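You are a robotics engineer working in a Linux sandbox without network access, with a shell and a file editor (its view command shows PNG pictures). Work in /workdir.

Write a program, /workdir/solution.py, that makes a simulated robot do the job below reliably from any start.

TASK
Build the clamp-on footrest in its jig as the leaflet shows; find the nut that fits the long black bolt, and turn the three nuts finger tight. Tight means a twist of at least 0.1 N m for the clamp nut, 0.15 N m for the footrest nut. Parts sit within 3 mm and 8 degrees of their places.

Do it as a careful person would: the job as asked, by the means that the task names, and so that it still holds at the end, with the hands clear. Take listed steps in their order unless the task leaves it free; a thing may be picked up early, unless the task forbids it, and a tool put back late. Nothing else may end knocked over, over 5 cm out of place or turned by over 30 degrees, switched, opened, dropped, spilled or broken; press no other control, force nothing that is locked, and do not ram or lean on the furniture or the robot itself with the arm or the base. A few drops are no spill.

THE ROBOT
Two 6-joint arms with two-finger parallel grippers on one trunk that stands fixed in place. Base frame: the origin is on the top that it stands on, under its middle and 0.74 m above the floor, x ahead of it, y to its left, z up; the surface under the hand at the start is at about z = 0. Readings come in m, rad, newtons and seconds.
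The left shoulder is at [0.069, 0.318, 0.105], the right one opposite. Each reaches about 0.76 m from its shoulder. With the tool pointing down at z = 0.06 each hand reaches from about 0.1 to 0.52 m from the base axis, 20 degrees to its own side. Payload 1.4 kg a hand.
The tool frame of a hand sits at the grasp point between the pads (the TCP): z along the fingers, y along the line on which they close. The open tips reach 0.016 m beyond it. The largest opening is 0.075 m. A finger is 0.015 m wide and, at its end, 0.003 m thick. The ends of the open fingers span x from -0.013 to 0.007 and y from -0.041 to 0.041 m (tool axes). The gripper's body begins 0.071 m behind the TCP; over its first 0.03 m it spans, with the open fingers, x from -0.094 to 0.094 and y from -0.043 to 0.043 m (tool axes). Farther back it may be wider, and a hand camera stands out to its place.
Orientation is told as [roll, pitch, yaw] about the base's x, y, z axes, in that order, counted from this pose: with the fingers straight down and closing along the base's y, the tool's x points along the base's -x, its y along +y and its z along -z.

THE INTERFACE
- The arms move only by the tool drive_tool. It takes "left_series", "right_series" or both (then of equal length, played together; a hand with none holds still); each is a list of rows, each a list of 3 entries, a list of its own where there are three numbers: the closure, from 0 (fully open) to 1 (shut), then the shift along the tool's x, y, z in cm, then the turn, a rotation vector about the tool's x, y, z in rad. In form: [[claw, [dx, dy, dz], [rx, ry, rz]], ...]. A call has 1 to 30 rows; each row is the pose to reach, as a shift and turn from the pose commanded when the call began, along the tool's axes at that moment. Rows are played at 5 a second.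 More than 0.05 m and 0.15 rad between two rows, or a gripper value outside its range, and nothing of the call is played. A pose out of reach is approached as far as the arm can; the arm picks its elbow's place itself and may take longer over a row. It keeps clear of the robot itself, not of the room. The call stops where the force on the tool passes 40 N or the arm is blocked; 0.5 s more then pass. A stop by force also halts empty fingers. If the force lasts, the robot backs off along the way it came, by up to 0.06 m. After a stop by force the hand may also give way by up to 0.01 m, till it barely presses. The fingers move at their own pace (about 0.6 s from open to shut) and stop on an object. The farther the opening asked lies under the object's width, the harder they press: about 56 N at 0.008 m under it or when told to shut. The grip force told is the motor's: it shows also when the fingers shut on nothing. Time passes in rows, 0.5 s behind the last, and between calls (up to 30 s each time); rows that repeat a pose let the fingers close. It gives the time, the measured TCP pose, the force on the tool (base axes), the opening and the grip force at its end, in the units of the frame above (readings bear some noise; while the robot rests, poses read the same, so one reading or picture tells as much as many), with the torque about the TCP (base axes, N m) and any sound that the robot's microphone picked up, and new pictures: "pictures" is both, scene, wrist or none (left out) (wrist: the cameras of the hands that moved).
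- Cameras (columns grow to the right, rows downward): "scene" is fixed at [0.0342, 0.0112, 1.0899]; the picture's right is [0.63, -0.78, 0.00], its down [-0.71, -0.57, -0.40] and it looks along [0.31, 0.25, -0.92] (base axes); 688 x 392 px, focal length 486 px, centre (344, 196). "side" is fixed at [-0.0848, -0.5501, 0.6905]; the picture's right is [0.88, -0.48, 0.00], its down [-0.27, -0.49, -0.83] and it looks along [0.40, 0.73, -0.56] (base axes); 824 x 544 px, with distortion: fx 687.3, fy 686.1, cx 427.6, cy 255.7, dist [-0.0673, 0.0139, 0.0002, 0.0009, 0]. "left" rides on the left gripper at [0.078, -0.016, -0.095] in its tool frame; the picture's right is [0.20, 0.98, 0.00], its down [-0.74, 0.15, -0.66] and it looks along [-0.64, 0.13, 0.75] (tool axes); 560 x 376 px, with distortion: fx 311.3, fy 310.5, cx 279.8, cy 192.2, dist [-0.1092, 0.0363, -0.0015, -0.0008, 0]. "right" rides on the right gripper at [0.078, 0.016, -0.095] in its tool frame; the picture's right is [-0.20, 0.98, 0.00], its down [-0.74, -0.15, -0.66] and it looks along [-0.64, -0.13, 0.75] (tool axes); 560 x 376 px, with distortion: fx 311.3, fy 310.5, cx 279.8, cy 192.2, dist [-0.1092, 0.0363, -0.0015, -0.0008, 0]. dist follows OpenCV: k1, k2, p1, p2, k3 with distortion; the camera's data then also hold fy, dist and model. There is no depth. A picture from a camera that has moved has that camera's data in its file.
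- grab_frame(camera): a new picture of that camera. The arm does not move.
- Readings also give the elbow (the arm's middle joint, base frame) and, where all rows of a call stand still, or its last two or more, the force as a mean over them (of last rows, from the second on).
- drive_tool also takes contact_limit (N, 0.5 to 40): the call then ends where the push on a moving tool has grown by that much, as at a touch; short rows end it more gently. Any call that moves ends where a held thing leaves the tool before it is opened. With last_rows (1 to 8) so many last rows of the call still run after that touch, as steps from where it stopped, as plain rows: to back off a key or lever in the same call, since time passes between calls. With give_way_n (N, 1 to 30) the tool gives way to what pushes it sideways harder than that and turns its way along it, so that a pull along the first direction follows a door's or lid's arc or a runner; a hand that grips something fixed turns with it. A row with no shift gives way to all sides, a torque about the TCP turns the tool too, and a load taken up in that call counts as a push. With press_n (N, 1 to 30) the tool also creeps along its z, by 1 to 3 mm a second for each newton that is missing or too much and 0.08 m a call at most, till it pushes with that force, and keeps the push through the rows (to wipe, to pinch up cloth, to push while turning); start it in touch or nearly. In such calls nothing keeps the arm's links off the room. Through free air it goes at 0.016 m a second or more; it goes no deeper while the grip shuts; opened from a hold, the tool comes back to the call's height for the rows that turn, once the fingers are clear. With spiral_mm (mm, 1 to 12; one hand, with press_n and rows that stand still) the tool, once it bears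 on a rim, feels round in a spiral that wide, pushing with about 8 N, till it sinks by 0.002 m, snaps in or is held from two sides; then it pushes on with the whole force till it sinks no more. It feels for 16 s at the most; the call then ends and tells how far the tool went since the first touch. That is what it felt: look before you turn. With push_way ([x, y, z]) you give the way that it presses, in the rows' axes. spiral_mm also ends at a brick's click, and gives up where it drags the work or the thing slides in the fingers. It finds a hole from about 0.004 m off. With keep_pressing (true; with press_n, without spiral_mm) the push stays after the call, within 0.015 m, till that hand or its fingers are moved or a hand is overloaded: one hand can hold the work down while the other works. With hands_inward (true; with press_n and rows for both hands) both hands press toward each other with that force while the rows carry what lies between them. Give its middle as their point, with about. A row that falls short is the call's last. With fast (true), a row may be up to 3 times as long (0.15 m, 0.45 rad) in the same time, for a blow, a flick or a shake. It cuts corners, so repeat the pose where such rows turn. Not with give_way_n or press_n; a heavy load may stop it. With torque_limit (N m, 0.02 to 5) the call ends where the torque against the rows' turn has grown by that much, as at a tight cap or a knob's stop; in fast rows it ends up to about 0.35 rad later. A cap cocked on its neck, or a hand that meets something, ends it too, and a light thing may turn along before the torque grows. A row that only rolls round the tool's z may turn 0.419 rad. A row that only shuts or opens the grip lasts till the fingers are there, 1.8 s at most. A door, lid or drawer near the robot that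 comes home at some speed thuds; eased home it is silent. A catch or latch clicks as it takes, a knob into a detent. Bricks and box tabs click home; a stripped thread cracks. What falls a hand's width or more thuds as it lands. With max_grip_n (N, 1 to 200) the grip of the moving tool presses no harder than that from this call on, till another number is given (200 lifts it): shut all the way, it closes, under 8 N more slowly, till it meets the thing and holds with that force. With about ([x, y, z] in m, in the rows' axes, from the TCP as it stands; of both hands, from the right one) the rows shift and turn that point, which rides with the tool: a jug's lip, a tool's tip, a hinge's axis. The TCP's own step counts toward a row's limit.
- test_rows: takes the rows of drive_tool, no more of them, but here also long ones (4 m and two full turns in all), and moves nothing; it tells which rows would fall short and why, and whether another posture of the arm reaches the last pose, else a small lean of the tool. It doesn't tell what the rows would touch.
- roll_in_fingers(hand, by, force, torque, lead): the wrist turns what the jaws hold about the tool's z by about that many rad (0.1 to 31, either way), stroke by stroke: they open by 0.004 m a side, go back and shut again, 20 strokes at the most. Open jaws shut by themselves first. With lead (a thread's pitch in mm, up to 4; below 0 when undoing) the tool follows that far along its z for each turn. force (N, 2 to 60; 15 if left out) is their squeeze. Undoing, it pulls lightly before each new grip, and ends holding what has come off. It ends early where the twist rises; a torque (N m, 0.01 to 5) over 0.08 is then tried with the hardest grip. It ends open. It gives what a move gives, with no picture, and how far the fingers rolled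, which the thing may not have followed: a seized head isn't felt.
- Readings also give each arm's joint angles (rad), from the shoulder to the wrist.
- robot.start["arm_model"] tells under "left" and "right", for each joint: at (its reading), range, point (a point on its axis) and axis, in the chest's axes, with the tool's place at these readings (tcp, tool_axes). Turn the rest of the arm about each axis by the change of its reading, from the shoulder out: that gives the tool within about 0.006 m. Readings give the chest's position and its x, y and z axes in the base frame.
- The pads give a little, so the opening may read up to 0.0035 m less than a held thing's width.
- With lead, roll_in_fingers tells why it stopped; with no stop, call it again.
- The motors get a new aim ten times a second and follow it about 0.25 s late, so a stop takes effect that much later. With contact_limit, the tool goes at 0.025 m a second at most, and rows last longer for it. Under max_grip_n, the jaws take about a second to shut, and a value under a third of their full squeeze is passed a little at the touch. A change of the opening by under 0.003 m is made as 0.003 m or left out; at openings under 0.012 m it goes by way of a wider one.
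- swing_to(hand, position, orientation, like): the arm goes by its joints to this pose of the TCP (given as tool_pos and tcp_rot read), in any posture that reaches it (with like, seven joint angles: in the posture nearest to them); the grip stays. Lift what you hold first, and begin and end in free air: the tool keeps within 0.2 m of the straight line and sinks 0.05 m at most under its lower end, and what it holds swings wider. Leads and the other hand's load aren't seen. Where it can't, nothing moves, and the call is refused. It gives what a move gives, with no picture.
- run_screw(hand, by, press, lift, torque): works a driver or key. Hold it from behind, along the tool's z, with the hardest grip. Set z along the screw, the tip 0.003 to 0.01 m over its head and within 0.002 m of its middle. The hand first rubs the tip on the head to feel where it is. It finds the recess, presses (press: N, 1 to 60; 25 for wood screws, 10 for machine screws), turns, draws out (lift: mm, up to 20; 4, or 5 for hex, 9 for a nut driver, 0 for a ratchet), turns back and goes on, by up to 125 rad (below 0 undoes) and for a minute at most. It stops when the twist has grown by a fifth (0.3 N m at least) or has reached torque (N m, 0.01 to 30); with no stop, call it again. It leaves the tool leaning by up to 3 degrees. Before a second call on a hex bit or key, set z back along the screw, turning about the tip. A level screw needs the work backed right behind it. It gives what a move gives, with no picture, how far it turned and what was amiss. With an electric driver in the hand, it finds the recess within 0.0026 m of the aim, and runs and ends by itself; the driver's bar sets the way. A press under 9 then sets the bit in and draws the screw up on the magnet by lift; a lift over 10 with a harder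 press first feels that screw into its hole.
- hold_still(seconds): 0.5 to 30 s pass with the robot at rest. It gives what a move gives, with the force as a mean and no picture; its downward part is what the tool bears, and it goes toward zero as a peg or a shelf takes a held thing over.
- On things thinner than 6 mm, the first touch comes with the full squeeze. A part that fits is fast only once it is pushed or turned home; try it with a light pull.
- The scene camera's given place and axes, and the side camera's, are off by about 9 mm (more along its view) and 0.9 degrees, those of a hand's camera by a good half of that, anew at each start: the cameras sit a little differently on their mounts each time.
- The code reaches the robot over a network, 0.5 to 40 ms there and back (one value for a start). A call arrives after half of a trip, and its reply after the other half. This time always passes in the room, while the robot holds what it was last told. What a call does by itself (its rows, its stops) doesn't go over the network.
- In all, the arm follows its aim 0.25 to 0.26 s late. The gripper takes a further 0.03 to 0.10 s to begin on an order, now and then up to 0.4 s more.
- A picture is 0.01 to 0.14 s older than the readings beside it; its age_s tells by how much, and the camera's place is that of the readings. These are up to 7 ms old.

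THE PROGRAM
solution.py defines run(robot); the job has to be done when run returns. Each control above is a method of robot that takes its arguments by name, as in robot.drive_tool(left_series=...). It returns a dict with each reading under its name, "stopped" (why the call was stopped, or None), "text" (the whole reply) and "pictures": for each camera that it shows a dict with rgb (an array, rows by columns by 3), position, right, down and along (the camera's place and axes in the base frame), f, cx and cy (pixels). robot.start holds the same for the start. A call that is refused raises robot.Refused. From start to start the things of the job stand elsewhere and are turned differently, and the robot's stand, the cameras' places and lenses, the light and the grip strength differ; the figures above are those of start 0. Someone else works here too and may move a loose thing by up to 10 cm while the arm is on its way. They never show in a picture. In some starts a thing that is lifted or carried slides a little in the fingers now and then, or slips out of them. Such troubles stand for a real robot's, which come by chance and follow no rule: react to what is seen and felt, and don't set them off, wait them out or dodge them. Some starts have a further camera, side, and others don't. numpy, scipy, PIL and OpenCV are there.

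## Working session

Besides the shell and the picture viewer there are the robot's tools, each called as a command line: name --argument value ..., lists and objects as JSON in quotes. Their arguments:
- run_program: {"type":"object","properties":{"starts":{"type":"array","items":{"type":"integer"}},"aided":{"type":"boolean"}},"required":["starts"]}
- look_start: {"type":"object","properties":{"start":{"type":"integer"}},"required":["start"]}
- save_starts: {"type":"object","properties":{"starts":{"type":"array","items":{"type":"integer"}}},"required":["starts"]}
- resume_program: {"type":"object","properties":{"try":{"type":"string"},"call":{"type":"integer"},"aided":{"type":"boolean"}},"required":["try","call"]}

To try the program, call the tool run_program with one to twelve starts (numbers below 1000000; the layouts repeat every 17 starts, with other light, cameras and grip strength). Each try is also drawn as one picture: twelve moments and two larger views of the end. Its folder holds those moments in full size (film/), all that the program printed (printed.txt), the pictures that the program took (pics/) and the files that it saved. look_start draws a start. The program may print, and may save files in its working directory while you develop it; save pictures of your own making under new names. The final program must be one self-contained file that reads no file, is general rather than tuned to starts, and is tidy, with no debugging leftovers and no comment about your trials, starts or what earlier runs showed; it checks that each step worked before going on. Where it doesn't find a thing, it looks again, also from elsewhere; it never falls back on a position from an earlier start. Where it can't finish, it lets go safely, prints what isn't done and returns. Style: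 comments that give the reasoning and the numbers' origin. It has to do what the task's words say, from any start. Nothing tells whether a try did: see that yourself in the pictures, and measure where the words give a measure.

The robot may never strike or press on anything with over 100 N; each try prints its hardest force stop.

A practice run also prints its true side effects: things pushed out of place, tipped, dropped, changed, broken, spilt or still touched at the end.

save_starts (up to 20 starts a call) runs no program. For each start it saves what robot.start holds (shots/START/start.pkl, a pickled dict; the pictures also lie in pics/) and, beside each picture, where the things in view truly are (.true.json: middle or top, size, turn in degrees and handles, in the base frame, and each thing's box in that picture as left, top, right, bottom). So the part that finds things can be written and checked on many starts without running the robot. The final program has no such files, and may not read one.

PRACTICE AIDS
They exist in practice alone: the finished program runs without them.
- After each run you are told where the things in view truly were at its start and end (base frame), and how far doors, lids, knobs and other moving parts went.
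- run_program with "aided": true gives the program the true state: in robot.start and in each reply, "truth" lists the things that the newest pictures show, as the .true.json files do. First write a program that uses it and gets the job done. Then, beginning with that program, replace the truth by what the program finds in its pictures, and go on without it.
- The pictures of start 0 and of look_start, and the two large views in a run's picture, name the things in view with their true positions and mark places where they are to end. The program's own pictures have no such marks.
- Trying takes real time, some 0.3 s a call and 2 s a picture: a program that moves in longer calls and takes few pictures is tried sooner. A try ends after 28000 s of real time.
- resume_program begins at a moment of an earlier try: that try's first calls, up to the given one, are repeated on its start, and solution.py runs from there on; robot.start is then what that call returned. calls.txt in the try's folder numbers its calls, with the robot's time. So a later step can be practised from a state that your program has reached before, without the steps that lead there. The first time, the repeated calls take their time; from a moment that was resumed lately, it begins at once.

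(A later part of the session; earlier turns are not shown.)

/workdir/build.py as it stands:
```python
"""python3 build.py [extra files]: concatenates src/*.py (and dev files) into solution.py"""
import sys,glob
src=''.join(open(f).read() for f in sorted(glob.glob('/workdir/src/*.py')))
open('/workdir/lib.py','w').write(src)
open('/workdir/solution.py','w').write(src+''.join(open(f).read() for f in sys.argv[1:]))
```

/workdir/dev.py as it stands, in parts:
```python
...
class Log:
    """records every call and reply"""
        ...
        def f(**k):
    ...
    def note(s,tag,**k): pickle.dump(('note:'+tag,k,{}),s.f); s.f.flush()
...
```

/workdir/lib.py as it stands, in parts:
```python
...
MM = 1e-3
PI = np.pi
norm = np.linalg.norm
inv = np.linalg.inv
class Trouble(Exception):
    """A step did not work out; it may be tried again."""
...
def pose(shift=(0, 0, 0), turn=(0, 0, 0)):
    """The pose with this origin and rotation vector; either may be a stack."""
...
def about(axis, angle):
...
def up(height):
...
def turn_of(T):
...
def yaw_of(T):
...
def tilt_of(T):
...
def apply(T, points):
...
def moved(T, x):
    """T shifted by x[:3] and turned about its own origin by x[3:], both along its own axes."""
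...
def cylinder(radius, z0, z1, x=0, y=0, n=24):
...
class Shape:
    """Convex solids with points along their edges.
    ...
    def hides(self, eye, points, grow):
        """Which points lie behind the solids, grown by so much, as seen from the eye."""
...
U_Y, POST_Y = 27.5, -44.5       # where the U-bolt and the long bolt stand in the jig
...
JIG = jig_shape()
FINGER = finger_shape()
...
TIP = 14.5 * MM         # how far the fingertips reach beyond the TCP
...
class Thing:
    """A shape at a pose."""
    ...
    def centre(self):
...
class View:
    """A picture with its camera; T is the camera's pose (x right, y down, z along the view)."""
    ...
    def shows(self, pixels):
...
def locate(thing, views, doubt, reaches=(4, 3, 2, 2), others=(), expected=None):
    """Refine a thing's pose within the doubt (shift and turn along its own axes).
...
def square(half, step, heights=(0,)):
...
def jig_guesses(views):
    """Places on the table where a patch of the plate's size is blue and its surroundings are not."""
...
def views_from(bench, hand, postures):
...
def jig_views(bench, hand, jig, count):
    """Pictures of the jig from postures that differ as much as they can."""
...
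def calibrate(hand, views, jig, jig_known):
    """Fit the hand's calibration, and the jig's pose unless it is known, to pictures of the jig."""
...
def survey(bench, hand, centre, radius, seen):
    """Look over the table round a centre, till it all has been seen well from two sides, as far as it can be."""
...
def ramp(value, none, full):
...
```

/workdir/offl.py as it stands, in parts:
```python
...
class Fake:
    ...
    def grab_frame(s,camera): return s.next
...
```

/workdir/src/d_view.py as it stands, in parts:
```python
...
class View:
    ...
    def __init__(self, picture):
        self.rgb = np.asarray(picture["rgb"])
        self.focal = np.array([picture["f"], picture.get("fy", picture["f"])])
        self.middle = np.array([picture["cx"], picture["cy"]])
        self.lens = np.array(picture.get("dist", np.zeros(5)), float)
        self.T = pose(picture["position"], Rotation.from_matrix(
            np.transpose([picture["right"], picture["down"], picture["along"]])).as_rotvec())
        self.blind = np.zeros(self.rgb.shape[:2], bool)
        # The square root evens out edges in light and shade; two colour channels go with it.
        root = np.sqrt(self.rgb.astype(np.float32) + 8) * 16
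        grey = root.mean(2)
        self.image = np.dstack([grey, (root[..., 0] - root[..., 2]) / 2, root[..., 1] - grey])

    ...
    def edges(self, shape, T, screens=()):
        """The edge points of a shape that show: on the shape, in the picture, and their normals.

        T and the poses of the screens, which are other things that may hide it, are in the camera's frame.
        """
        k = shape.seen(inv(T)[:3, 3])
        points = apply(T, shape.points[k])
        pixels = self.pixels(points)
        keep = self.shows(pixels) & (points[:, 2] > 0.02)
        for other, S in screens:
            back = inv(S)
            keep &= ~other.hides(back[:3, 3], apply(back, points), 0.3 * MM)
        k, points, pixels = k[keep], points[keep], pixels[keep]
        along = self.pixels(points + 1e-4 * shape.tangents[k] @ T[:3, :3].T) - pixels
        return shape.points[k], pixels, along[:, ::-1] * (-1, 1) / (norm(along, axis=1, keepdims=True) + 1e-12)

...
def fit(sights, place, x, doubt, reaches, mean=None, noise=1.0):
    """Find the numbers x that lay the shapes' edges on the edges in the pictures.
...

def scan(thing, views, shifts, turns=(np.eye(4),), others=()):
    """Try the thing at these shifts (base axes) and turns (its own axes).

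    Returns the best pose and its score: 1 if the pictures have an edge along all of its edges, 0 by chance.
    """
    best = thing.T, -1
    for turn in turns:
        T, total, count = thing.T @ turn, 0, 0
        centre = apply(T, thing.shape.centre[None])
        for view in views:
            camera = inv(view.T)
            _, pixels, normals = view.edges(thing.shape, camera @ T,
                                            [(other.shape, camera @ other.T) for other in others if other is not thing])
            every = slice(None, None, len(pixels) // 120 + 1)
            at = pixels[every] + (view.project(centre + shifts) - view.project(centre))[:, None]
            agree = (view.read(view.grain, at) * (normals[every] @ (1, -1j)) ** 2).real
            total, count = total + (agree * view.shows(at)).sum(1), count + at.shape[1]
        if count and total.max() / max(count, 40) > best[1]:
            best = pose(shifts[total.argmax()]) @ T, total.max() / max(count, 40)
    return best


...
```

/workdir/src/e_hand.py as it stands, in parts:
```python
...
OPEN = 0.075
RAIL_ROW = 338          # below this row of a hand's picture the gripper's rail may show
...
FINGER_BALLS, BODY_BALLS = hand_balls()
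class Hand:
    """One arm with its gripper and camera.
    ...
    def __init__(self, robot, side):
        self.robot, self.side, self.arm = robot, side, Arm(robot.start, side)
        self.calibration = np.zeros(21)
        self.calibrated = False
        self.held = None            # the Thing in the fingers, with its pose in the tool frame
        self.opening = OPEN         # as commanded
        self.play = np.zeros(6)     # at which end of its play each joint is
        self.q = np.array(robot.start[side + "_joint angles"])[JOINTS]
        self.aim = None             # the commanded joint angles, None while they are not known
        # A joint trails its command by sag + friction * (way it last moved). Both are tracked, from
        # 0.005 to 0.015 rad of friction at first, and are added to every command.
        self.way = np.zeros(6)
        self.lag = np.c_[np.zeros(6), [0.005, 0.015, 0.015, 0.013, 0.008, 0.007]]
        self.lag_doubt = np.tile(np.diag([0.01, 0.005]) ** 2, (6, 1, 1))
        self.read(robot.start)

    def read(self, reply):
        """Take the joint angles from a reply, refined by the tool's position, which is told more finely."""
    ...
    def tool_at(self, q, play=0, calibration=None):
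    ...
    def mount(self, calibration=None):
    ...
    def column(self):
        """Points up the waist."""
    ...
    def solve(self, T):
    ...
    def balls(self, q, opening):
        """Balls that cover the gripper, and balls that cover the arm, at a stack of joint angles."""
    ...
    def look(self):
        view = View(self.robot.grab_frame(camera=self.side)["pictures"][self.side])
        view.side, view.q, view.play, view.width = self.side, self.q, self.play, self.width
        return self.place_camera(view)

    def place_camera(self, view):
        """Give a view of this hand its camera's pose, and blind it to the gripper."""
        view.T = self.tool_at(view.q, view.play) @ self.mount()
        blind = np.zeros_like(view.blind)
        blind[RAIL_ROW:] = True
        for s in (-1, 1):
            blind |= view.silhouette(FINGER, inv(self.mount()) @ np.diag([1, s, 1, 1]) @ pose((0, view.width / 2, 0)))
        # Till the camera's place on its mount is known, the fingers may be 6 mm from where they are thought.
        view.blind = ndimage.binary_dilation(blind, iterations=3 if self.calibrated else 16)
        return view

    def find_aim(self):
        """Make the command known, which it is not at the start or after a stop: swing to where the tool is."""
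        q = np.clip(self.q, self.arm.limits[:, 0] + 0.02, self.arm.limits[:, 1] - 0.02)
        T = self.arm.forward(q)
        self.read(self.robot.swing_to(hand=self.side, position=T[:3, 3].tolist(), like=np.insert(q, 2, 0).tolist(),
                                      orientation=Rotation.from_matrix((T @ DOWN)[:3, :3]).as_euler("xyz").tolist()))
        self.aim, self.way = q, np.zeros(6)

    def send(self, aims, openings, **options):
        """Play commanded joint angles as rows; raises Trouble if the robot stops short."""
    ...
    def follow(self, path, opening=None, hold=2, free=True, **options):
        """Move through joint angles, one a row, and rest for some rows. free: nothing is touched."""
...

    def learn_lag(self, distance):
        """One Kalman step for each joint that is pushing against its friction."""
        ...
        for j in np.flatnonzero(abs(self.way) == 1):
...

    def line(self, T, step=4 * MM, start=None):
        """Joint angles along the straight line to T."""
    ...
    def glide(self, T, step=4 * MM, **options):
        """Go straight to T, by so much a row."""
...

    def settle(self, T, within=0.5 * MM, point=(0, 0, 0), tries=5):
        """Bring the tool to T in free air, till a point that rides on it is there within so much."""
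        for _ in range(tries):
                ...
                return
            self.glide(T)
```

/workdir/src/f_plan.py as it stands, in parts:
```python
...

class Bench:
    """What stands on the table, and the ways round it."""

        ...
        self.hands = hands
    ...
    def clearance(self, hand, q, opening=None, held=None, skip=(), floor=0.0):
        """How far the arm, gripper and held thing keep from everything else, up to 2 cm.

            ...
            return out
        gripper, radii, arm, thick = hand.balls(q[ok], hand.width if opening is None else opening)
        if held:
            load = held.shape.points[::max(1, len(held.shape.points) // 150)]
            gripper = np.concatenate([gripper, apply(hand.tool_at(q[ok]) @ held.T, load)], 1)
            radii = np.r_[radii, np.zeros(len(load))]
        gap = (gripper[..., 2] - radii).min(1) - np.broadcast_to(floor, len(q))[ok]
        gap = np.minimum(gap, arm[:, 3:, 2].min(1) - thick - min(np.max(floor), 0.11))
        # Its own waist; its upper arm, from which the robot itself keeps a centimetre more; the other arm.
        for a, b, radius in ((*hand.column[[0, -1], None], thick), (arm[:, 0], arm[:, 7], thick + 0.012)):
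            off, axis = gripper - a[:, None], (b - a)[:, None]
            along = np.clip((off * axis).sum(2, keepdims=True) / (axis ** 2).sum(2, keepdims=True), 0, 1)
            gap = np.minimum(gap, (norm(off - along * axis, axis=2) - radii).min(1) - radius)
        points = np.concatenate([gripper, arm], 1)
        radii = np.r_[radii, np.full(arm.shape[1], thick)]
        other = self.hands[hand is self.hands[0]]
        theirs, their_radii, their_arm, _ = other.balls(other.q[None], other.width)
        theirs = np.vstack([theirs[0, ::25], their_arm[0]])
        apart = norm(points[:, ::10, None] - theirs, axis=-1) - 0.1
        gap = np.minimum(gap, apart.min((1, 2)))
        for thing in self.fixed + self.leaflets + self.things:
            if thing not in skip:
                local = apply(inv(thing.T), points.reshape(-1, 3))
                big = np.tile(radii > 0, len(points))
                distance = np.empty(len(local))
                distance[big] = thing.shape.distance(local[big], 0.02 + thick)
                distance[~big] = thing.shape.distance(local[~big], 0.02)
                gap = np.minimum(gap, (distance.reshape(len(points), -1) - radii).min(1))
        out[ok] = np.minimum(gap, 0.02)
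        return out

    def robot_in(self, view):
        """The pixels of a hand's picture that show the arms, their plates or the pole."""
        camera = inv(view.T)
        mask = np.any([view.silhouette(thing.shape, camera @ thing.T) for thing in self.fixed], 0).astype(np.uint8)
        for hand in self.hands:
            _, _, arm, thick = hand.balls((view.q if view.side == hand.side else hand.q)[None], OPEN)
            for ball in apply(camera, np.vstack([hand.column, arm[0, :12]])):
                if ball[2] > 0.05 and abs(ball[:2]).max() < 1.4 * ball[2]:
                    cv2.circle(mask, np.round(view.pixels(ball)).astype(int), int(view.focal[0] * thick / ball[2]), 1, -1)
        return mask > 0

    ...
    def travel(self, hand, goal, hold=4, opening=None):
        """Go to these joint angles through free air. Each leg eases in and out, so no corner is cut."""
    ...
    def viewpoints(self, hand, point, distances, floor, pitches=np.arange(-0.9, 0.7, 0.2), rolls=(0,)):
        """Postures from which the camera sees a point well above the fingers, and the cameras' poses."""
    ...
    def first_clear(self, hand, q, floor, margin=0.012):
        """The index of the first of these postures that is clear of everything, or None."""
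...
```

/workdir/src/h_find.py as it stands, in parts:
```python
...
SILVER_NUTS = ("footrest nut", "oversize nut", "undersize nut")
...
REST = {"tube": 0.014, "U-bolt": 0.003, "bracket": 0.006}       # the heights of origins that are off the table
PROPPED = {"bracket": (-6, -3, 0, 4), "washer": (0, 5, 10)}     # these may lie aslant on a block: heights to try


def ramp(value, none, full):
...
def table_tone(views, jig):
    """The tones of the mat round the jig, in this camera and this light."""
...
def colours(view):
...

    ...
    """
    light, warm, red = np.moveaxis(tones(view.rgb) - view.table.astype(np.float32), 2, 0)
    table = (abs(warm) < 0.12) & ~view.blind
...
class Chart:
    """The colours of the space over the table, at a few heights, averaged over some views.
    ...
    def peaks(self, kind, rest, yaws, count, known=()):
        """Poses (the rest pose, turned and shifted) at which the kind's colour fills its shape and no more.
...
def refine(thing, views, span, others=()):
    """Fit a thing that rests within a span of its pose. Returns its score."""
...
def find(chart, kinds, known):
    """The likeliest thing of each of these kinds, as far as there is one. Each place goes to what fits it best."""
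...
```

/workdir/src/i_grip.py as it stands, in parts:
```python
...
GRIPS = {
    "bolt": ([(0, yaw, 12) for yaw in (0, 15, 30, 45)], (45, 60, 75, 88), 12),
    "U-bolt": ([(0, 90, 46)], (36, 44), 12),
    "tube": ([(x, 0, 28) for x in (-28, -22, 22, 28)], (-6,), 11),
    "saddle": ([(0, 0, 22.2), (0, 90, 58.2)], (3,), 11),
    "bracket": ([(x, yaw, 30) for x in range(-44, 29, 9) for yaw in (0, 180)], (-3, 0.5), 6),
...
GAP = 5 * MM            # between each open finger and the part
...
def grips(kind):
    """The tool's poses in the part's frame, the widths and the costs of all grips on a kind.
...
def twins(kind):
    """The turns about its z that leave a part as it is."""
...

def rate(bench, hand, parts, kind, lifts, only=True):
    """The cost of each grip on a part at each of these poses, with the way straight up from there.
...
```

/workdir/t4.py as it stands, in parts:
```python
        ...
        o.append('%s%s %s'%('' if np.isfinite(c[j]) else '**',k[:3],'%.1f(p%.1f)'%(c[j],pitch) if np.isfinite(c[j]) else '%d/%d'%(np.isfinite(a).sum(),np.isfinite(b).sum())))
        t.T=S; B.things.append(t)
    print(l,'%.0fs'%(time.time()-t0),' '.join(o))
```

```bash
cd /workdir && python3 - <<'E'
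p='src/f_plan.py'; s=open(p).read()
a=s.index("        gripper, radii, arm, thick = hand.balls(q[ok]"); b=s.index("    def robot_in")
s=s[:a]+'''        gripper, radii, arm, thick = hand.balls(q[ok], hand.width if opening is None else opening)
        tool = hand.tool_at(q[ok])
        # The robot stops by itself where its fingers, taken as wide open, come this near to its waist
        # or upper arm. For the rest of the gripper these are the links' true sizes.
        wide, n = hand.balls(q[ok], OPEN)[0], 2 * len(FINGER_BALLS)
        gap = np.full(len(arm), 0.02)
        for a, b, finger, body in ((*hand.column[[0, -1], None], 0.054, 0.05), (arm[:, 0], arm[:, 7], 0.047, 0.034)):
            off, axis = wide - a[:, None], (b - a)[:, None]
            along = np.clip((off * axis).sum(2, keepdims=True) / (axis ** 2).sum(2, keepdims=True), 0, 1)
            apart = norm(off - along * axis, axis=2)
            gap = np.minimum(gap, np.minimum(apart[:, :n].min(1) - finger, (apart - radii)[:, n:].min(1) - body))
        if held:
            load = apply(tool @ held.T, held.shape.points[::max(1, len(held.shape.points) // 150)])
            gripper, radii = np.concatenate([gripper, load], 1), np.r_[radii, np.zeros(load.shape[1])]
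            gap = np.minimum(gap, np.where(load[..., 2] < 0.16, norm(load[..., :2] - hand.arm.base, axis=2), 1).min(1) - 0.045)
        gap = np.minimum(gap, (gripper[..., 2] - radii).min(1) - np.broadcast_to(floor, len(q))[ok])
        gap = np.minimum(gap, arm[:, 3:, 2].min(1) - thick - min(np.max(floor), 0.11))
        points = np.concatenate([gripper, arm], 1)
        radii = np.r_[radii, np.full(arm.shape[1], thick)]
        other = self.hands[hand is self.hands[0]]
        theirs, _, their_arm, _ = other.balls(other.q[None], other.width)
        theirs = np.vstack([theirs[0, ::40], their_arm[0], other.column])
        gap = np.minimum(gap, norm(points[:, ::-12, None] - theirs, axis=-1).min((1, 2)) - 0.1)
        # Only postures whose gripper or arm comes near a thing are looked at closely.
        hull = np.concatenate([apply(tool, np.array([[0, 0, -0.04]])), arm], 1)
        for thing in self.fixed + self.leaflets + self.things:
            back = inv(thing.T)
            rough = thing.shape.distance(apply(back, hull.reshape(-1, 3)), 0.16).reshape(len(hull), -1)
            near = (rough[:, 0] < 0.16) | (rough.min(1) < thick + 0.02)
            if near.any() and thing not in skip:
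                local = apply(back, points[near].reshape(-1, 3))
                big = np.tile(radii > 0.005, near.sum())
                distance = np.empty(len(local))
                distance[big] = thing.shape.distance(local[big], 0.02 + thick)
                distance[~big] = thing.shape.distance(local[~big], 0.025)
                gap[near] = np.minimum(gap[near], (distance.reshape(near.sum(), -1) - radii).min(1))
        out[ok] = gap
        return out

'''+s[b:]
s+='''
    def postures_to_see(self, hand, point, count, floor):
        """A few near postures from which a point shows from well different sides."""
        q, cameras = self.viewpoints(hand, point, (0.16, 0.19, 0.22, 0.26, 0.31, 0.37), floor, rolls=(-0.4, 0, 0.4))
        rays = cameras[:, :3, 3] - point
        distance = norm(rays, axis=1)
        rays /= distance[:, None]
        cost = 10 * distance
        posts = [Thing("waist", pose((*other.arm.base, 0)), WAIST) for other in self.hands]
        for thing in self.fixed + self.leaflets + self.things + posts:
            back = inv(thing.T)
            if thing.shape.distance(apply(back, point[None]), 1)[0] > 0.012:
                cost += 3 * thing.shape.hides(apply(back, point[None])[0], apply(back, cameras[:, :3, 3]), 0.01)
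        chosen, at = [], hand.q
        while len(chosen) < count:
            order = np.argsort(cost + 0.3 * norm(q - at, axis=1))[:400]
            first = self.first_clear(hand, q[order], floor)
            if first is None:
                break
            at = q[order[first]]
            chosen.append(at)
            cost += 3 * np.exp(-(norm(rays - rays[order[first]], axis=1) / 0.5) ** 2)
        return np.array(chosen)
'''
s=s.replace('''class Bench:''','''WAIST = Shape([cylinder(42, 0, 150, n=12)])


class Bench:''')
open(p,'w').write(s)

p='src/e_hand.py'; s=open(p).read()
s=s.replace('''        view.blind = ndimage.binary_dilation(blind, iterations=3 if self.calibrated else 16)
        return view
''','''        view.blind = ndimage.binary_dilation(blind, iterations=3 if self.calibrated else 16)
        return view

    def look_close(self):
        """A view in which the fingers hide only what lies behind them."""
        view = self.look()
        view.blind = np.arange(len(view.blind))[:, None] + 0 * view.blind > RAIL_ROW
        view.screens = [(FINGER, inv(self.mount()) @ np.diag([1, s, 1, 1]) @ pose((0, view.width / 2, 0)))
                        for s in (-1, 1)]
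        return view
''')
open(p,'w').write(s)

p='src/d_view.py'; s=open(p).read()
s=s.replace('''        self.blind = np.zeros(self.rgb.shape[:2], bool)
''','''        self.blind = np.zeros(self.rgb.shape[:2], bool)
        self.screens = []       # shapes that ride with the camera, and their poses in its frame
''')
s=s.replace("for other, S in screens:","for other, S in [*screens, *self.screens]:")
s=s.replace('''def scan(''','''def measure(views, things, doubts, anchors=(), reaches=(4, 3, 2, 2), held=None, pivots=None):
    """Refine the things' poses together with the cameras', which the anchors pin down.

    Each thing has a doubt: shift and turn along the axes of its pivot, by default its own frame.
    One of them may be held, and so rides with the camera. Returns their poses and the cameras'.
    """
    poses = np.array([thing.T for thing in [*things, *anchors]])
    pivots = np.array([thing.T for thing in things] if pivots is None else pivots).reshape(-1, 4, 4)
    # A calibrated camera errs by about 1.5 mm and 0.006 rad, counted at what it looks at.
    spots = np.array([view.T for view in views]) @ up(0.16)
    doubt = np.r_[np.tile([1.5 * MM] * 3 + [0.006] * 3, len(views)), np.ravel(doubts)]
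    rides = np.array([thing is held for thing in [*things, *anchors]])[:, None, None]

    def unpack(x):
        x = x.reshape(-1, 6)
        moving = moved(pivots, x[len(views):]) @ inv(pivots) @ poses[:len(things)]
        return np.concatenate([moving, poses[len(things):]]), moved(spots, x[:len(views)]) @ up(-0.16)

    def place(x):
        now, cameras = unpack(x)
        return np.where(rides, inv(spots @ up(-0.16))[:, None] @ now, inv(cameras)[:, None] @ now).reshape(-1, 4, 4)

    shapes = [thing.shape for thing in [*things, *anchors]]
    sights = [(view, shape, [(other, T) for k, (other, T) in enumerate(zip(shapes, inv(view.T) @ poses)) if k != i])
              for view in views for i, shape in enumerate(shapes)]
    x, _ = fit(sights, place, np.zeros(len(doubt)), np.maximum(doubt, 1e-6), reaches, noise=2)
    now, cameras = unpack(x)
    return now[:len(things)], cameras


def scan(''')
open(p,'w').write(s)

p='src/i_grip.py'; s=open(p).read()
s=s.replace('''"saddle": ([(0, 0, 22.2), (0, 90, 58.2)], (3,), 11),''','''"saddle": ([(-19, 0, 22.2), (19, 0, 22.2), (0, 0, 22.2), (0, 90, 58.2)], (3, 6), 10),''')
s=s[:s.index("def rate(")]+'''def raised(poses, heights):
    """For each pose, the way straight up from it."""
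    return up(heights) @ poses[:, None]


def plan_grip(bench, hand, kind, ends, spurned=()):
    """The best grip for a part that has to go along one of the ways given for each end of its trip.

    Each end is a stack of ways, and each way a stack of the part's poses, from where it rests.
    spurned lists poses of the tool that have failed. Returns the cost, the grip's pose and width,
    and which way to take at each end; or None.
    """
    T, widths, costs = grips(kind)
    paths, rough = [], []
    for ways in ends:
        tools = ways[:, None] @ T[:, None]
        paths.append(hand.solve(tools))
        room = hand.arm.room(paths[-1]).min(2)
        rough.append(np.where(room > 0.03, 2 * ramp(room, 0.25, 0) ** 2, np.inf))
        for failed in spurned:
            off = inv(failed) @ tools[:, :, 0]
            rough[-1] += 2 * np.exp(-(norm(off[..., :3, 3], axis=-1) / 0.012) ** 2 - (3 - np.trace(off[..., :3, :3], 0, -2, -1)) / 0.15)
    bounds = costs + sum(cost.min(0) for cost in rough)
    best = None
    for j in np.argsort(bounds):
        if bounds[j] >= (best[0] - 0.05 if best else np.inf):
            break
        total, chosen = costs[j], []
        for q, cost in zip(paths, rough):
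            ways = np.flatnonzero(np.isfinite(cost[:, j]))
            gap = bench.clearance(hand, q[ways, j].reshape(-1, 6), widths[j] + 2 * GAP).reshape(len(ways), -1)
            # Where the part rests, the fingertips are meant to be close to what it rests on.
            least = gap[:, 1:].min(1)
            cost = np.where((gap[:, 0] > 0) & (least > 1.5 * MM), cost[ways, j] + 3 * ramp(least, 4.5 * MM, 0) ** 2, np.inf)
            total += cost.min()
            chosen.append(ways[cost.argmin()])
            if total == np.inf:
                break
        if total < (best[0] if best else np.inf):
            best = total, T[j], widths[j], chosen
    return best
'''
open(p,'w').write(s)
s=open('t4.py').read()
a=s.index("        a=rate("); b=s.index("        t.T=S; B")
s=s[:a]+'''        e=[raised(t.T@twins(k),np.array([0,5,20,35])*MM),raised(S@twins(k),np.r_[0,np.linspace(5,hov,5)]*MM)]
        p=plan_grip(B,h,k,e)
        o.append('%s %.1f(%.1f)'%(k[:3],p[0],-np.arctan2(-p[1][2,0],-p[1][2,2])) if p else '**'+k[:3]+('-rg' if plan_grip(B,h,k,e[:1]) else '-NO'))
        B.things.remove(t)
'''+s[b:]
open('t4.py','w').write(s)
E
python3 build.py exp2.py; (python3 t4.py 0 0 & python3 t4.py 1 0; wait)
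```

```text
0 1s bol 0.0(-0.1) U-b 0.0(-0.1) tub 0.2(-0.4) sad 0.0(-0.1) bra 0.7(-0.4) cla 0.2(0.3) cla 0.0(-0.1) rub 0.1(-0.3) was 0.3(-0.3) foo 0.5(0.5)
2 0s bol 0.0(-0.2) U-b 0.0(-0.1) tub 0.1(-0.1) sad 0.1(-0.2) bra 0.2(-0.5) cla 0.0(-0.1) cla 0.0(-0.1) rub 0.1(-0.4) was 0.3(-0.3) foo 0.1(-0.4)
4 0s bol 0.0(-0.2) U-b 0.0(-0.1) tub 0.1(-0.1) sad 0.0(-0.1) bra 0.2(-0.5) cla 0.0(-0.3) cla 0.0(-0.1) rub 0.1(-0.4) was 0.3(-0.3) foo 0.0(-0.3)
6 1s bol 0.0(-0.2) U-b 0.0(-0.1) tub 0.1(-0.1) sad 0.0(-0.1) bra 0.2(-0.5) cla 0.3(0.4) cla 0.0(-0.1) rub 0.1(-0.4) was 0.3(-0.3) foo 0.1(-0.4)
8 0s bol 0.0(-0.2) U-b 0.0(-0.1) tub 0.1(-0.1) sad 0.0(-0.1) bra 0.2(-0.5) cla 0.0(-0.1) cla 0.0(-0.1) rub 0.1(-0.4) was 0.3(-0.3) foo 0.0(-0.3)
10 0s bol 0.0(-0.2) U-b 0.0(-0.1) tub 0.1(-0.1) sad 0.0(-0.1) bra 0.1(-0.4) cla 0.0(-0.1) cla 0.0(-0.1) rub 0.1(-0.4) was 0.3(-0.3) foo 0.2(-0.6)
12 0s bol 0.0(-0.2) U-b 0.0(-0.1) tub 0.1(-0.1) sad 0.0(-0.1) bra 0.2(-0.5) cla 0.0(-0.3) cla 0.1(-0.4) rub 0.1(-0.4) was 0.3(-0.3) foo 0.0(-0.3)
14 2s bol 0.0(-0.1) U-b 0.0(-0.1) tub 1.6(-0.3) **sad-NO bra 0.9(-0.6) cla 0.0(-0.1) cla 0.0(-0.1) rub 0.1(-0.3) was 0.3(-0.3) foo 0.0(-0.3)
16 0s bol 0.0(-0.2) U-b 0.0(-0.1) tub 0.1(-0.1) sad 0.0(-0.1) bra 0.1(-0.4) cla 0.0(-0.1) cla 0.0(-0.1) rub 0.1(-0.4) was 0.3(-0.3) foo 0.0(-0.3)
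1 1s bol 0.0(-0.1) U-b 0.0(-0.1) tub 0.2(0.0) sad 0.0(-0.2) bra 0.3(-0.4) cla 0.0(-0.1) cla 0.0(-0.1) rub 0.1(-0.3) was 0.3(-0.3) foo 0.0(-0.3)
3 1s bol 0.0(-0.1) U-b 0.0(-0.1) tub 0.1(-0.1) sad 0.5(0.6) bra 0.9(-0.6) cla 1.3(0.6) cla 0.0(-0.1) rub 0.1(-0.3) was 0.3(-0.3) foo 0.0(-0.3)
5 1s bol 0.0(-0.1) U-b 0.0(-0.1) tub 0.1(-0.1) sad 0.1(-0.1) bra 0.9(-0.6) cla 0.0(0.1) cla 0.0(-0.1) rub 0.1(-0.3) was 0.3(-0.3) foo 2.4(0.3)
7 0s bol 0.0(-0.1) U-b 0.0(-0.1) tub 0.1(-0.1) sad 0.0(-0.1) bra 0.3(-0.4) cla 0.0(-0.1) cla 0.0(-0.1) rub 0.1(-0.3) was 0.3(-0.3) foo 0.0(-0.3)
9 1s bol 0.2(-0.2) U-b 0.0(-0.1) tub 0.1(-0.1) sad 0.0(-0.1) bra 0.2(-0.5) cla 0.0(-0.1) cla 0.0(-0.3) rub 0.1(-0.4) was 0.3(-0.3) foo 0.2(-0.5)
11 0s bol 0.0(-0.2) U-b 0.0(-0.1) tub 0.1(-0.1) sad 0.1(-0.2) bra 0.2(-0.5) cla 0.0(-0.1) cla 0.0(-0.3) rub 0.1(-0.4) was 0.3(-0.3) foo 0.0(-0.3)
13 1s bol 0.0(-0.1) U-b 0.0(-0.1) tub 0.1(-0.1) sad 0.0(-0.1) bra 0.3(-0.4) cla 0.0(-0.1) cla 0.0(-0.1) rub 0.1(-0.3) was 0.3(-0.3) **foo-NO
15 2s **bol-NO U-b 0.0(-0.1) tub 0.1(-0.1) sad 0.1(-0.2) bra 0.1(-0.4) cla 0.0(-0.3) cla 0.2(-0.4) rub 0.1(-0.4) was 0.3(-0.3) foo 0.1(-0.4)
```

```bash
cd /workdir && cat > src/j_work.py <<'E'


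# ---------------------------------------------------------------------------------- handling parts

RIVALS = ("washer", *SILVER_NUTS)       # round and grey: these are told apart by comparing them
LEAST_SCORE = 0.33                      # parts score 0.4 to 0.9 from near, and clutter up to 0.3


class Workshop:
    """The two hands, what they know of the table, and how they find, take and put down parts."""

    def __init__(self, robot):
        self.robot = robot
        self.hands = [Hand(robot, side) for side in ("left", "right")]
        self.bench = Bench(self.hands)
        self.jig = None
        self.seated = []        # the parts in the jig
        self.spurned = []       # poses of the tool at which a grasp has failed

    def park(self, hand):
        """Fold the arm up over its base, turned to its own side."""
        self.bench.travel(hand, np.array([0.5 if hand.side == "left" else -0.5, -0.3, 1.75, 1.2, PI / 2, 0]))

    def set_up(self, hand, other):
        """Find the jig, calibrate the hand on it, and look over the table."""
        self.park(other)
        guess = jig_guesses([View(self.robot.grab_frame(camera="scene")["pictures"]["scene"])])[0]
        views = jig_views(self.bench, hand, guess, 10)
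        T, _ = calibrate(hand, views, guess, False)
        self.jig = Thing("jig", T, JIG)
        self.bench.things.append(self.jig)
        hand.table = table_tone(views, T)
        views += survey(self.bench, hand, T[:3, 3], 0.42, views)
        chart = Chart(self.bench, views, T[:3, 3], 0.45)
        leaflets = [thing for thing, score in chart.peaks("leaflet", np.eye(4), np.arange(-0.24, 0.25, 0.03), 6)
                    if thing.T[0, 3] > 0.33 and score > 0.3]
        self.bench.leaflets = leaflets or self.bench.leaflets
        kinds = [*GRIPS, "clamp nut", "oversize nut", "undersize nut"]
        self.bench.things += find(chart, kinds, self.bench.fixed + leaflets + [self.jig])[0]

    def loose(self, kind):
        return [thing for thing in self.bench.things if thing.kind == kind and thing not in self.seated]

    def near(self, point, radius=0.12):
        return [thing for thing in self.bench.things if norm((thing.centre - point)[:2]) < radius + thing.shape.radius]

    def close_views(self, hand, point, count):
        return views_from(self.bench, hand, self.bench.postures_to_see(hand, point, count, self.bench.floor))

    def inspect(self, hand, thing):
        """Look at a loose thing from near, and measure its pose. Raises Trouble if it is not there."""
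        views = self.close_views(hand, thing.centre, 3)
        others = [other for other in self.near(thing.centre) if other is not thing]
        tries = [Thing(kind, pose((*thing.centre[:2], REST.get(kind, 0))) @ about("z", yaw_of(thing.T)))
                 for kind in (RIVALS if thing.kind in RIVALS else [thing.kind])]
        if thing.kind in PROPPED:
            axes = np.arange(0, 2 * PI, PI / 4) if thing.kind == "washer" else (0, PI)
            tries += [Thing(thing.kind, tries[0].T @ pose((0, 0, 0.004), 0.4 * np.array([np.cos(a), np.sin(a), 0])))
                      for a in axes]
        scores = [refine(attempt, views, 7 * MM, others) for attempt in tries]
        best = tries[np.argmax(scores)]
        print(thing.kind, "inspect", np.round(scores, 2), best.kind, (best.T[:3, 3] * 1000).round(1), tilt_of(best.T).round(2))
        if max(scores) < LEAST_SCORE:
            self.bench.things.remove(thing)
            raise Trouble(f"the {thing.kind} is not where it was")
        wanted, thing.kind, thing.shape = thing.kind, best.kind, best.shape
        doubt = [0.002] * 3 + [0.1] * 3 if best.kind in PROPPED else [0.002, 0.002, 0, 0, 0, 0.1]
        (thing.T,), _ = measure(views, [best], [doubt])
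        if thing.kind != wanted:
            raise Trouble(f"what looked like the {wanted} is the {thing.kind}")
        if thing.kind in BLOCKS and not self.loose(BLOCKS[thing.kind]):
            block = Thing(BLOCKS[thing.kind], pose((*thing.centre[:2], 0)) @ about("z", yaw_of(self.jig.T) + PI / 2))
            block.T, score = scan(block, views, square(thing.shape.radius + block.shape.radius, 1 * MM), others=[thing, *others])
            print(block.kind, round(score, 2), (inv(self.jig.T) @ block.T)[:2, 3].round(3))
            if score > 0.2:
                self.bench.things.append(block)

    def take(self, hand, thing, grip, width, T):
        """Take a thing, which is at the pose T or a twin of it, and lift it."""
        bench, opening = self.bench, width + 2 * GAP
        top = apply(T, thing.shape.corners)[:, 2].max() - (T @ grip)[2, 3] + TIP
        heights = np.linspace(top + 0.015, 0.02, 8)
        over = hand.solve(up(heights) @ T @ grip)
        good = (hand.arm.room(over) > 0.03) & (bench.clearance(hand, over, opening) > 0.003)
        bench.travel(hand, over[good.argmax() if good.any() else -1], opening=opening)
        # From here the camera shows how the fingers stand to it, whatever the arm's errors are.
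        view, thing.T = hand.look_close(), T
        others = self.near(thing.centre)
        thing.T, score = scan(thing, [view], square(5 * MM, 0.5 * MM), others=others)
        print("  over", round(score, 2), ((thing.T - T)[:3, 3] * 1000).round(1))
        if score < LEAST_SCORE - 0.08:
            thing.T = T
            raise Trouble(f"the {thing.kind} has moved")
        thing.T, _ = locate(thing, [view], [1 * MM, 1 * MM, 0, 0, 0, 0.03], (2, 2), others)
        grasp = thing.T @ grip
        try:
            hand.glide(up(0.006) @ grasp)
            hand.settle(up(0.006) @ grasp, 0.8 * MM, tries=2)
            hand.glide(grasp, 2 * MM)
            hand.settle(grasp, 0.8 * MM, tries=2, free=False)
            print("  at", ((hand.tool - grasp)[:3, 3] * 1000).round(1))
            if hand.tool[2, 3] > grasp[2, 3] + 2.5 * MM:
                raise Trouble(f"something is in the fingers' way at the {thing.kind}")
            hand.close(SQUEEZE.get(thing.kind, 200))
            print("  width", hand.width)
            if not width - 4.5 * MM < hand.width < width + 1.5 * MM:
                raise Trouble(f"the fingers missed the {thing.kind}")
        except Trouble:
            self.spurned.append(grasp)
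            self.let_go(hand, opening)
            raise
        bench.things.remove(thing)
        hand.held = Thing(thing.kind, inv(hand.tool) @ thing.T)
        hand.held.T[1, 3] = (inv(grip))[1, 3]       # closing has drawn it to the middle
        hand.held_width = hand.width
        hand.glide(up(0.035 if thing.kind == "U-bolt" else 0.02) @ hand.tool)
        self.sight(hand, loosely=True)

    def sight(self, hand, targets=(), loosely=False, touching=None):
        """Measure the held part in the fingers, and the tool against the jig if that shows.

        Returns the pose that turns a pose in the jig's frame into the one that the arm has to be given.
        """
        held = hand.held
        if hand.width < hand.held_width - 2 * MM:
            raise Trouble(f"the {held.kind} has slipped out")
        view = hand.look_close()
        tool = hand.tool
        part = Thing(held.kind, tool @ held.T)
        anchors = [] if loosely else [self.jig] + [thing for thing in self.seated if thing not in targets]
        doubts = [np.array([2 * MM, 0.5 * MM, 2 * MM, 0.02, 0.06, 0.03]) * (1 if loosely else 0.5)]
        doubts += [[0.3 * MM] * 2 + [0] + [0.005] * 3] * len(targets)
        poses, (camera,) = measure([view], [part, *targets], doubts, anchors, (6, 4, 3, 2, 2), part,
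                                   [tool @ up(0.008)] + [thing.T for thing in targets])
        before = held.T
        held.T = inv(tool) @ poses[0]
        part.T = poses[0]
        score = scan(part, [view], np.zeros((1, 3)))[1]
        error = view.T @ inv(camera)
        print("  sight %.2f" % score, ((held.T - before)[:3, 3] * 1000).round(1), turn_of(held.T @ inv(before)).round(3),
              "arm", ((error @ part.T - part.T)[:3, 3] * 1000).round(1), turn_of(error).round(3))
        self.robot.note("sight", view=view.T, camera=camera, part=(part.kind, part.T), things=[(t.kind, t.T) for t in anchors + list(targets)], mount=hand.mount())
        return error

    def let_go(self, hand, opening, height=0.03):
        """Open the fingers so far, and go straight up as far as the arm can, to this height at most."""
        hand.follow(hand.q, opening=opening, hold=3, free=False)
        hand.held = None
        path = hand.line(up(height) @ hand.tool)
        path = path[np.cumprod(hand.arm.room(path) > 0.01).astype(bool)]
        if len(path):
            hand.follow(path)
E
cat > src/k_job.py <<'E'


# ---------------------------------------------------------------------------------- the job

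# The steps in the leaflet's order: the part; its seat in the jig (y and z in mm, turn in degrees); and
# the heights over the seat at which it has to be lined up with something, which is named.
STEPS = [
    ("bolt", (POST_Y, 45.7, 0), [(7.6, None)]),
    ("U-bolt", (U_Y, 11.1, 90), [(20, None)]),
    ("tube", (U_Y, 33.1, 0), [(46, "U-bolt")]),
    ("saddle", (U_Y, 39.3, 90), [(32.8, "U-bolt")]),
    ("bracket", (1, 53.3, -90), [(97.4, "bolt"), (18.8, "U-bolt")]),
]


class Job(Workshop):

    def seat(self, place):
        y, z, yaw = place
        return self.jig.T @ pose((0, y * MM, z * MM)) @ about("z", np.radians(yaw))

    def part(self, kind):
        return next(thing for thing in self.seated if thing.kind == kind)

    def install(self, kind, place, stops):
        hand, bench = self.hands[0], self.bench
        thing = self.loose(kind)[0]
        self.inspect(hand, thing)
        here, there = thing.T @ twins(kind), self.seat(place) @ twins(kind)
        hover = (stops[0][0] + 12) * MM
        plan = plan_grip(bench, hand, kind, [raised(here, np.array([0, 5, 20, 35]) * MM),
                                             raised(there, np.r_[0, np.linspace(5 * MM, hover, 5)])], self.spurned)
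        if not plan:
            raise Trouble("no grip")
        cost, grip, width, (i, k) = plan
        print(kind, "plan %.2f pitch %.1f" % (cost, -np.arctan2(-grip[2, 0], -grip[2, 2])), (grip[:3, 3] * 1000).round())
        self.take(hand, thing, grip, width, here[i])
        seat = there[k]
        bench.travel(hand, hand.solve(up(hover) @ seat @ inv(hand.held.T)))
        for height, onto in stops:
            error = self.thread(hand, seat, height * MM, onto)
        hand.glide(error @ up(-1 * MM) @ seat @ inv(hand.held.T), 3 * MM, free=False)
        error = self.sight(hand)
        T = inv(error) @ hand.tool @ hand.held.T
        print("  down", ((inv(seat) @ T)[:3, 3] * 1000).round(1), turn_of(inv(seat) @ T).round(3), hand.reply["left_force"])
        self.let_go(hand, width + 2 * GAP, hover + 0.02)
        thing = Thing(kind, T)
        bench.things.append(thing)
        self.seated.append(thing)
        self.check(hand, thing, seat)

    def check(self, hand, thing, seat):
        views = self.close_views(hand, self.jig.T[:3, 3] + (0, 0, 0.05), 3)
        things = self.seated
        poses, _ = measure(views, things, [[0.002] * 3 + [0.05] * 3] * len(things), [self.jig], (6, 4, 3, 2, 2))
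        for t, T in zip(things, poses):
            t.T = T
            off = inv(self.jig.T) @ T
            print("  seated", t.kind, (off[:3, 3] * 1000).round(1), (turn_of(off @ about("z", -yaw_of(off)))).round(3), np.degrees(yaw_of(off)).round(1))

    def aim(self, kind, seat, height, onto):
        """Where the part has to be at this height over its seat, to go onto what stands in the jig."""
        T = up(height) @ seat
        if onto and kind != "tube":
            # It follows the top of the thing that it goes onto.
            target = self.part(onto)
            top = apply(target.T, np.array([[0, 0, target.shape.corners[:, 2].max()]]))[0]
            meant = apply(self.jig.T, np.array([[0, POST_Y if onto == "bolt" else U_Y, 0]]) * MM)[0]
            T = pose((top - meant) * (1, 1, 0)) @ T
        return T

    def thread(self, hand, seat, height, onto):
        """Line the held part up just over this height, and lower it past there."""
        kind = hand.held.kind
        targets = [self.part(onto)] if onto else []
        error = np.eye(4)
        for attempt in range(4):
            for gap, within, tries in ((8 * MM, 1.5 * MM, 2), (2 * MM, 0.4 * MM, 4))[attempt > 0:]:
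                for k in range(tries):
                    if k or gap < 5 * MM:
                        hand.settle(error @ self.aim(kind, seat, height + gap, onto) @ inv(hand.held.T), within, hand.held.T[:3, 3])
                    error = self.sight(hand, targets)
                    miss = (error @ self.aim(kind, seat, height + gap, onto) - hand.tool @ hand.held.T)[:3, 3]
                    print("  miss", (miss * 1000).round(1))
                    if norm(miss * (1, 1, 0.3)) < within:
                        break
            goal = error @ self.aim(kind, seat, height - 6 * MM, onto) @ inv(hand.held.T)
            hand.glide(goal, 1 * MM, free=False)
            short = hand.tool[2, 3] - goal[2, 3]
            print("  thread", ((hand.tool - goal)[:3, 3] * 1000).round(1), hand.reply["left_force"])
            if short < 3 * MM:
                return error
        raise Trouble(f"the {kind} does not go in")
E
python3 - <<'E'
p='/workdir/src/e_hand.py'; s=open(p).read()
s=s.replace('''    def learn_lag''','''    def close(self, squeeze):
        if self.aim is None:
            self.find_aim()
        self.send(np.array([self.aim] * 3), np.zeros(3), max_grip_n=squeeze)

    def learn_lag''')
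s=s.replace('''point=(0, 0, 0), tries=5):
        """Bring the tool to T in free air, till''','''point=(0, 0, 0), tries=5, **options):
        """Bring the tool to T, till''').replace('''            self.glide(T)
''','''            self.glide(T, **options)
''')
s=s.replace("view.side, view.q, view.play, view.width = self.side, self.q, self.play, self.width","view.hand, view.q, view.play, view.width = self, self.q, self.play, self.width")
s=s.replace("        self.calibrated = False\n","        self.calibrated = False\n        self.table = None           # the table's tones in its camera\n",1)
open(p,'w').write(s)
p='/workdir/src/f_plan.py'; s=open(p).read()
s=s.replace("view.side == hand.side","view.hand is hand"); open(p,'w').write(s)
p='/workdir/src/h_find.py'; s=open(p).read()
s=s.replace("view.table.astype","view.hand.table.astype")
s=s.replace('''# these may lie aslant on a block: heights to try
''','''# these may lie aslant on a block: heights to try
BLOCKS = {"bracket": "rest", "washer": "puck"}
''')
open(p,'w').write(s)
p='/workdir/src/i_grip.py'; s=open(p).read()
s=s.replace('''GAP = 5''','''SQUEEZE = {"rubber": 25}        # in newtons, where it is not to be the hardest
GAP = 5''')
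open(p,'w').write(s)
E
cat > exp4.py <<'E'


import sys,time,pickle,os,traceback; sys.path.insert(0,'/workdir')
import dev
RESUME=None
FIRST=0
LAST=5
def run(robot):
    robot=dev.Log(robot); np.set_printoptions(suppress=True,linewidth=200)
    if RESUME: job=dev.restore(RESUME,robot,globals())
    else:
        job=Job(robot); job.set_up(*job.hands); dev.save(job,robot,'s0')
    for i in range(FIRST,LAST):
        try: job.install(*STEPS[i])
        except Trouble as t:
            print('TROUBLE',t); break
        if i==0: job.bench.floor=0.09
        dev.save(job,robot,'s%d'%(i+1))
E
cat >> dev.py <<'E'
import io,sys
class _P(pickle.Pickler):
    def persistent_id(s,o):
        if isinstance(o,Log): return ('robot',)
        if isinstance(o,type) and o.__name__ in('Job','Hand','Arm','Bench','Thing','Shape','View'): return ('class',o.__name__)
        if type(o).__name__=='Shape':
            g=type(o).__init__.__globals__
            for k,v in [*g['SHAPES'].items(),('jig',g['JIG'])]:
                if v is o: return ('shape',k)
def save(job,robot,name):
    with open(name+'.ck','wb') as f: _P(f).dump((job,robot.n))
    print('checkpoint',name,'call',robot.n)
def restore(path,robot,g):
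    class U(pickle.Unpickler):
        def persistent_load(s,p):
            if p[0]=='robot': return robot
            if p[0]=='class': return g[p[1]]
            return g['JIG'] if p[1]=='jig' else g['SHAPES'][p[1]]
    job,n=U(open('/workdir/runs/'+path+'.ck','rb')).load()
    if robot is not None: robot.n=n
    return job
E
python3 build.py exp4.py
```

```text
(no output)
```

run_program --starts '[8]'

```text
start 8: the program ran to its end; ended at 569 s after 325 calls; force stops 0; side effects: none; picture: runs/009_start8/film.png
truly, at the start (base frame, m): clamp u-bolt middle [0.233, 0.285, 0.033], turned -90.0 degrees; long black footrest bolt middle [0.2, 0.35, 0.053], turned -104.0 degrees; crash bar tube middle [0.462, 0.234, 0.014], turned -175.0 degrees; clamp saddle middle [0.323, 0.368, 0.007], turned 6.0 degrees; footrest bracket middle [0.229, 0.13, 0.013], turned -99.0 degrees; footrest rubber middle [0.465, 0.381, 0.036], turned 129.0 degrees; footrest washer middle [0.475, -0.014, 0.002], turned -97.0 degrees; clamp nut middle [0.269, 0.236, 0.006], turned -27.0 degrees; clamp nut middle [0.258, -0.056, 0.006], turned 112.0 degrees; footrest nut middle [0.482, 0.13, 0.007], turned -38.0 degrees; large bezel middle [0.343, -0.285, 0.007], turned -90.0 degrees; small bezel middle [0.338, -0.203, 0.007], turned -90.0 degrees; speedometer middle [0.25, -0.29, 0.013], turned -90.0 degrees; fuel gauge middle [0.25, -0.211, 0.013], turned -90.0 degrees; warning bulb middle [0.223, -0.366, 0.016], turned -90.0 degrees; leaflet middle [0.607, -0.455, 0.133], turned -90.0 degrees
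truly, at the end (base frame, m): clamp u-bolt middle [0.348, 0.16, 0.042], turned -90.0 degrees; long black footrest bolt middle [0.348, 0.088, 0.099], turned -90.0 degrees; crash bar tube middle [0.349, 0.16, 0.034], turned 90.0 degrees; clamp saddle middle [0.349, 0.16, 0.049], turned -89.0 degrees; footrest bracket middle [0.348, 0.134, 0.059], turned -89.0 degrees; footrest rubber middle [0.465, 0.381, 0.036], turned 129.0 degrees; footrest washer middle [0.475, -0.014, 0.002], turned -97.0 degrees; clamp nut middle [0.269, 0.236, 0.006], turned -27.0 degrees; clamp nut middle [0.258, -0.056, 0.006], turned 112.0 degrees; footrest nut middle [0.482, 0.13, 0.007], turned -38.0 degrees; oversize nut middle [0.313, 0.005, 0.008], turned -50.0 degrees; warning bulb middle [0.223, -0.366, 0.016], turned -90.0 degrees; undersize nut middle [0.313, -0.055, 0.007], turned -70.0 degrees; speedometer middle [0.25, -0.29, 0.013], turned -90.0 degrees; large bezel middle [0.343, -0.285, 0.007], turned -90.0 degrees; leaflet middle [0.631, 0.122, 0.133], turned -91.0 degrees
ght 0.68 [-0.  0.  0.] [ 0.    -0.001 -0.   ] arm [-0.4  2.  -0.1] [0.003 0.002 0.001]
  miss [-0.1 -0.2 -0.2]
  thread [0.3 0.7 2.3] [0.7, -1.6, 1.5]
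  sight 0.61 [ 0.1  0.  -0.1] [ 0.    -0.003  0.   ] arm [-1.   1.4 -0.8] [0.003 0.002 0.   ]
  down [-0.6  0.1 13.8] [ 0.012 -0.004 -0.003] [1.5, -0.3, 11.5]
  seated bolt [  0.6 -45.2  46.1] [-0.003 -0.005  0.   ] -58.7
  seated U-bolt [-0.3 27.3  9.4] [0.002 0.008 0.   ] -89.2
  seated tube [ 0.7 27.8 33.1] [-0.001 -0.005 -0.   ] 0.6
  seated saddle [ 0.7 28.3 53.2] [-0.005 -0.003  0.   ] -90.1
checkpoint s4 call 257
bracket inspect [0.77 0.69 0.64] bracket [228.7 126.6   9.5] 0.01
rest 0.39 [-0.122 -0.002]
bracket plan 0.31 pitch -0.6 [ 5.  0. 12.]
  over 0.67 [ 0. -3.  0.]
  at [-0.4  0.  -0.4]
  width 0.0294
  sight 0.73 [ 0.4 -0.1 -1.1] [ 0.    -0.004 -0.004] arm [ 0.  0. -0.] [-0.  0.  0.]
  sight 0.45 [-0.9  0.1 -0. ] [-0.    -0.029  0.003] arm [ 0.9 -0.4 -0. ] [-0.002 -0.002  0.001]
  miss [ 1.1 -1.3 -0.6]
  sight 0.46 [-0.1  0.   0.2] [-0.001 -0.003  0.002] arm [-0.4 -0.8 -0.3] [-0.001  0.001  0.   ]
  miss [-1.7 -0.2  1.5]
  sight 0.44 [-0.1  0.   0.1] [ 0.001 -0.001  0.001] arm [ 0.2 -0.8  0.5] [-0.002  0.     0.001]
  miss [ 0.8 -0.   0.1]
  sight 0.45 [-0. -0. -0.] [-0.     0.001 -0.001] arm [ 0.5 -0.6  0.2] [-0.001 -0.     0.   ]
  miss [-0.4  0.6  0.6]
  sight 0.47 [0.  0.  0.1] [ 0.    -0.001  0.   ] arm [ 0.3 -0.5  0.3] [-0.001  0.     0.   ]
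  miss [0.9 0.  0.7]
  sight 0.39 [-0.   0.  -0.1] [-0.     0.001 -0.001] arm [ 0.2 -0.6  0.2] [-0.001 -0.     0.001]
  miss [-1.3  0.5 -0.6]
  thread [-0.7  1.  -0.9] [4.5, -1.1, 0.9]
  sight 0.34 [-0.1  0.   0.2] [-0.001 -0.003  0.001] arm [ 0.3 -0.1 -0.1] [-0.002  0.     0.002]
  miss [  0.9  -0.4 -63.9]
  sight 0.36 [0.  0.1 0. ] [-0.002  0.001 -0.002] arm [0.4 0.4 0.1] [-0.003 -0.001  0.003]
  miss [-0.6  0.9  0. ]
  sight 0.32 [0.  0.  0.2] [-0.001  0.001  0.001] arm [ 0.5  0.3 -0. ] [-0.003  0.001  0.003]
  miss [-0.1  0.1  0.2]
  thread [-0.8  0.4  0.8] [0.2, -0.9, 0.9]
  sight 0.34 [0.1 0.  0.5] [-0.001  0.002  0.003] arm [-0.2  0.1 -0.5] [-0.002  0.002  0.002]
  down [0.5 0.3 3.7] [-0.001  0.     0.   ] [0.7, 0.0, 4.5]
  seated bolt [  0.6 -44.1  46.1] [-0.002 -0.002  0.   ] -58.6
  seated U-bolt [-0.  27.1  9.8] [-0.005 -0.     0.   ] -89.9
  seated tube [ 0.6 27.7 33.3] [-0.045  0.001  0.   ] 0.2
  seated saddle [ 2.9 27.9 53.2] [0.016 0.016 0.   ] -88.4
  seated bracket [ 0.3  1.3 55.2] [-0.002  0.015 -0.   ] -89.5
checkpoint s5 call 325
```

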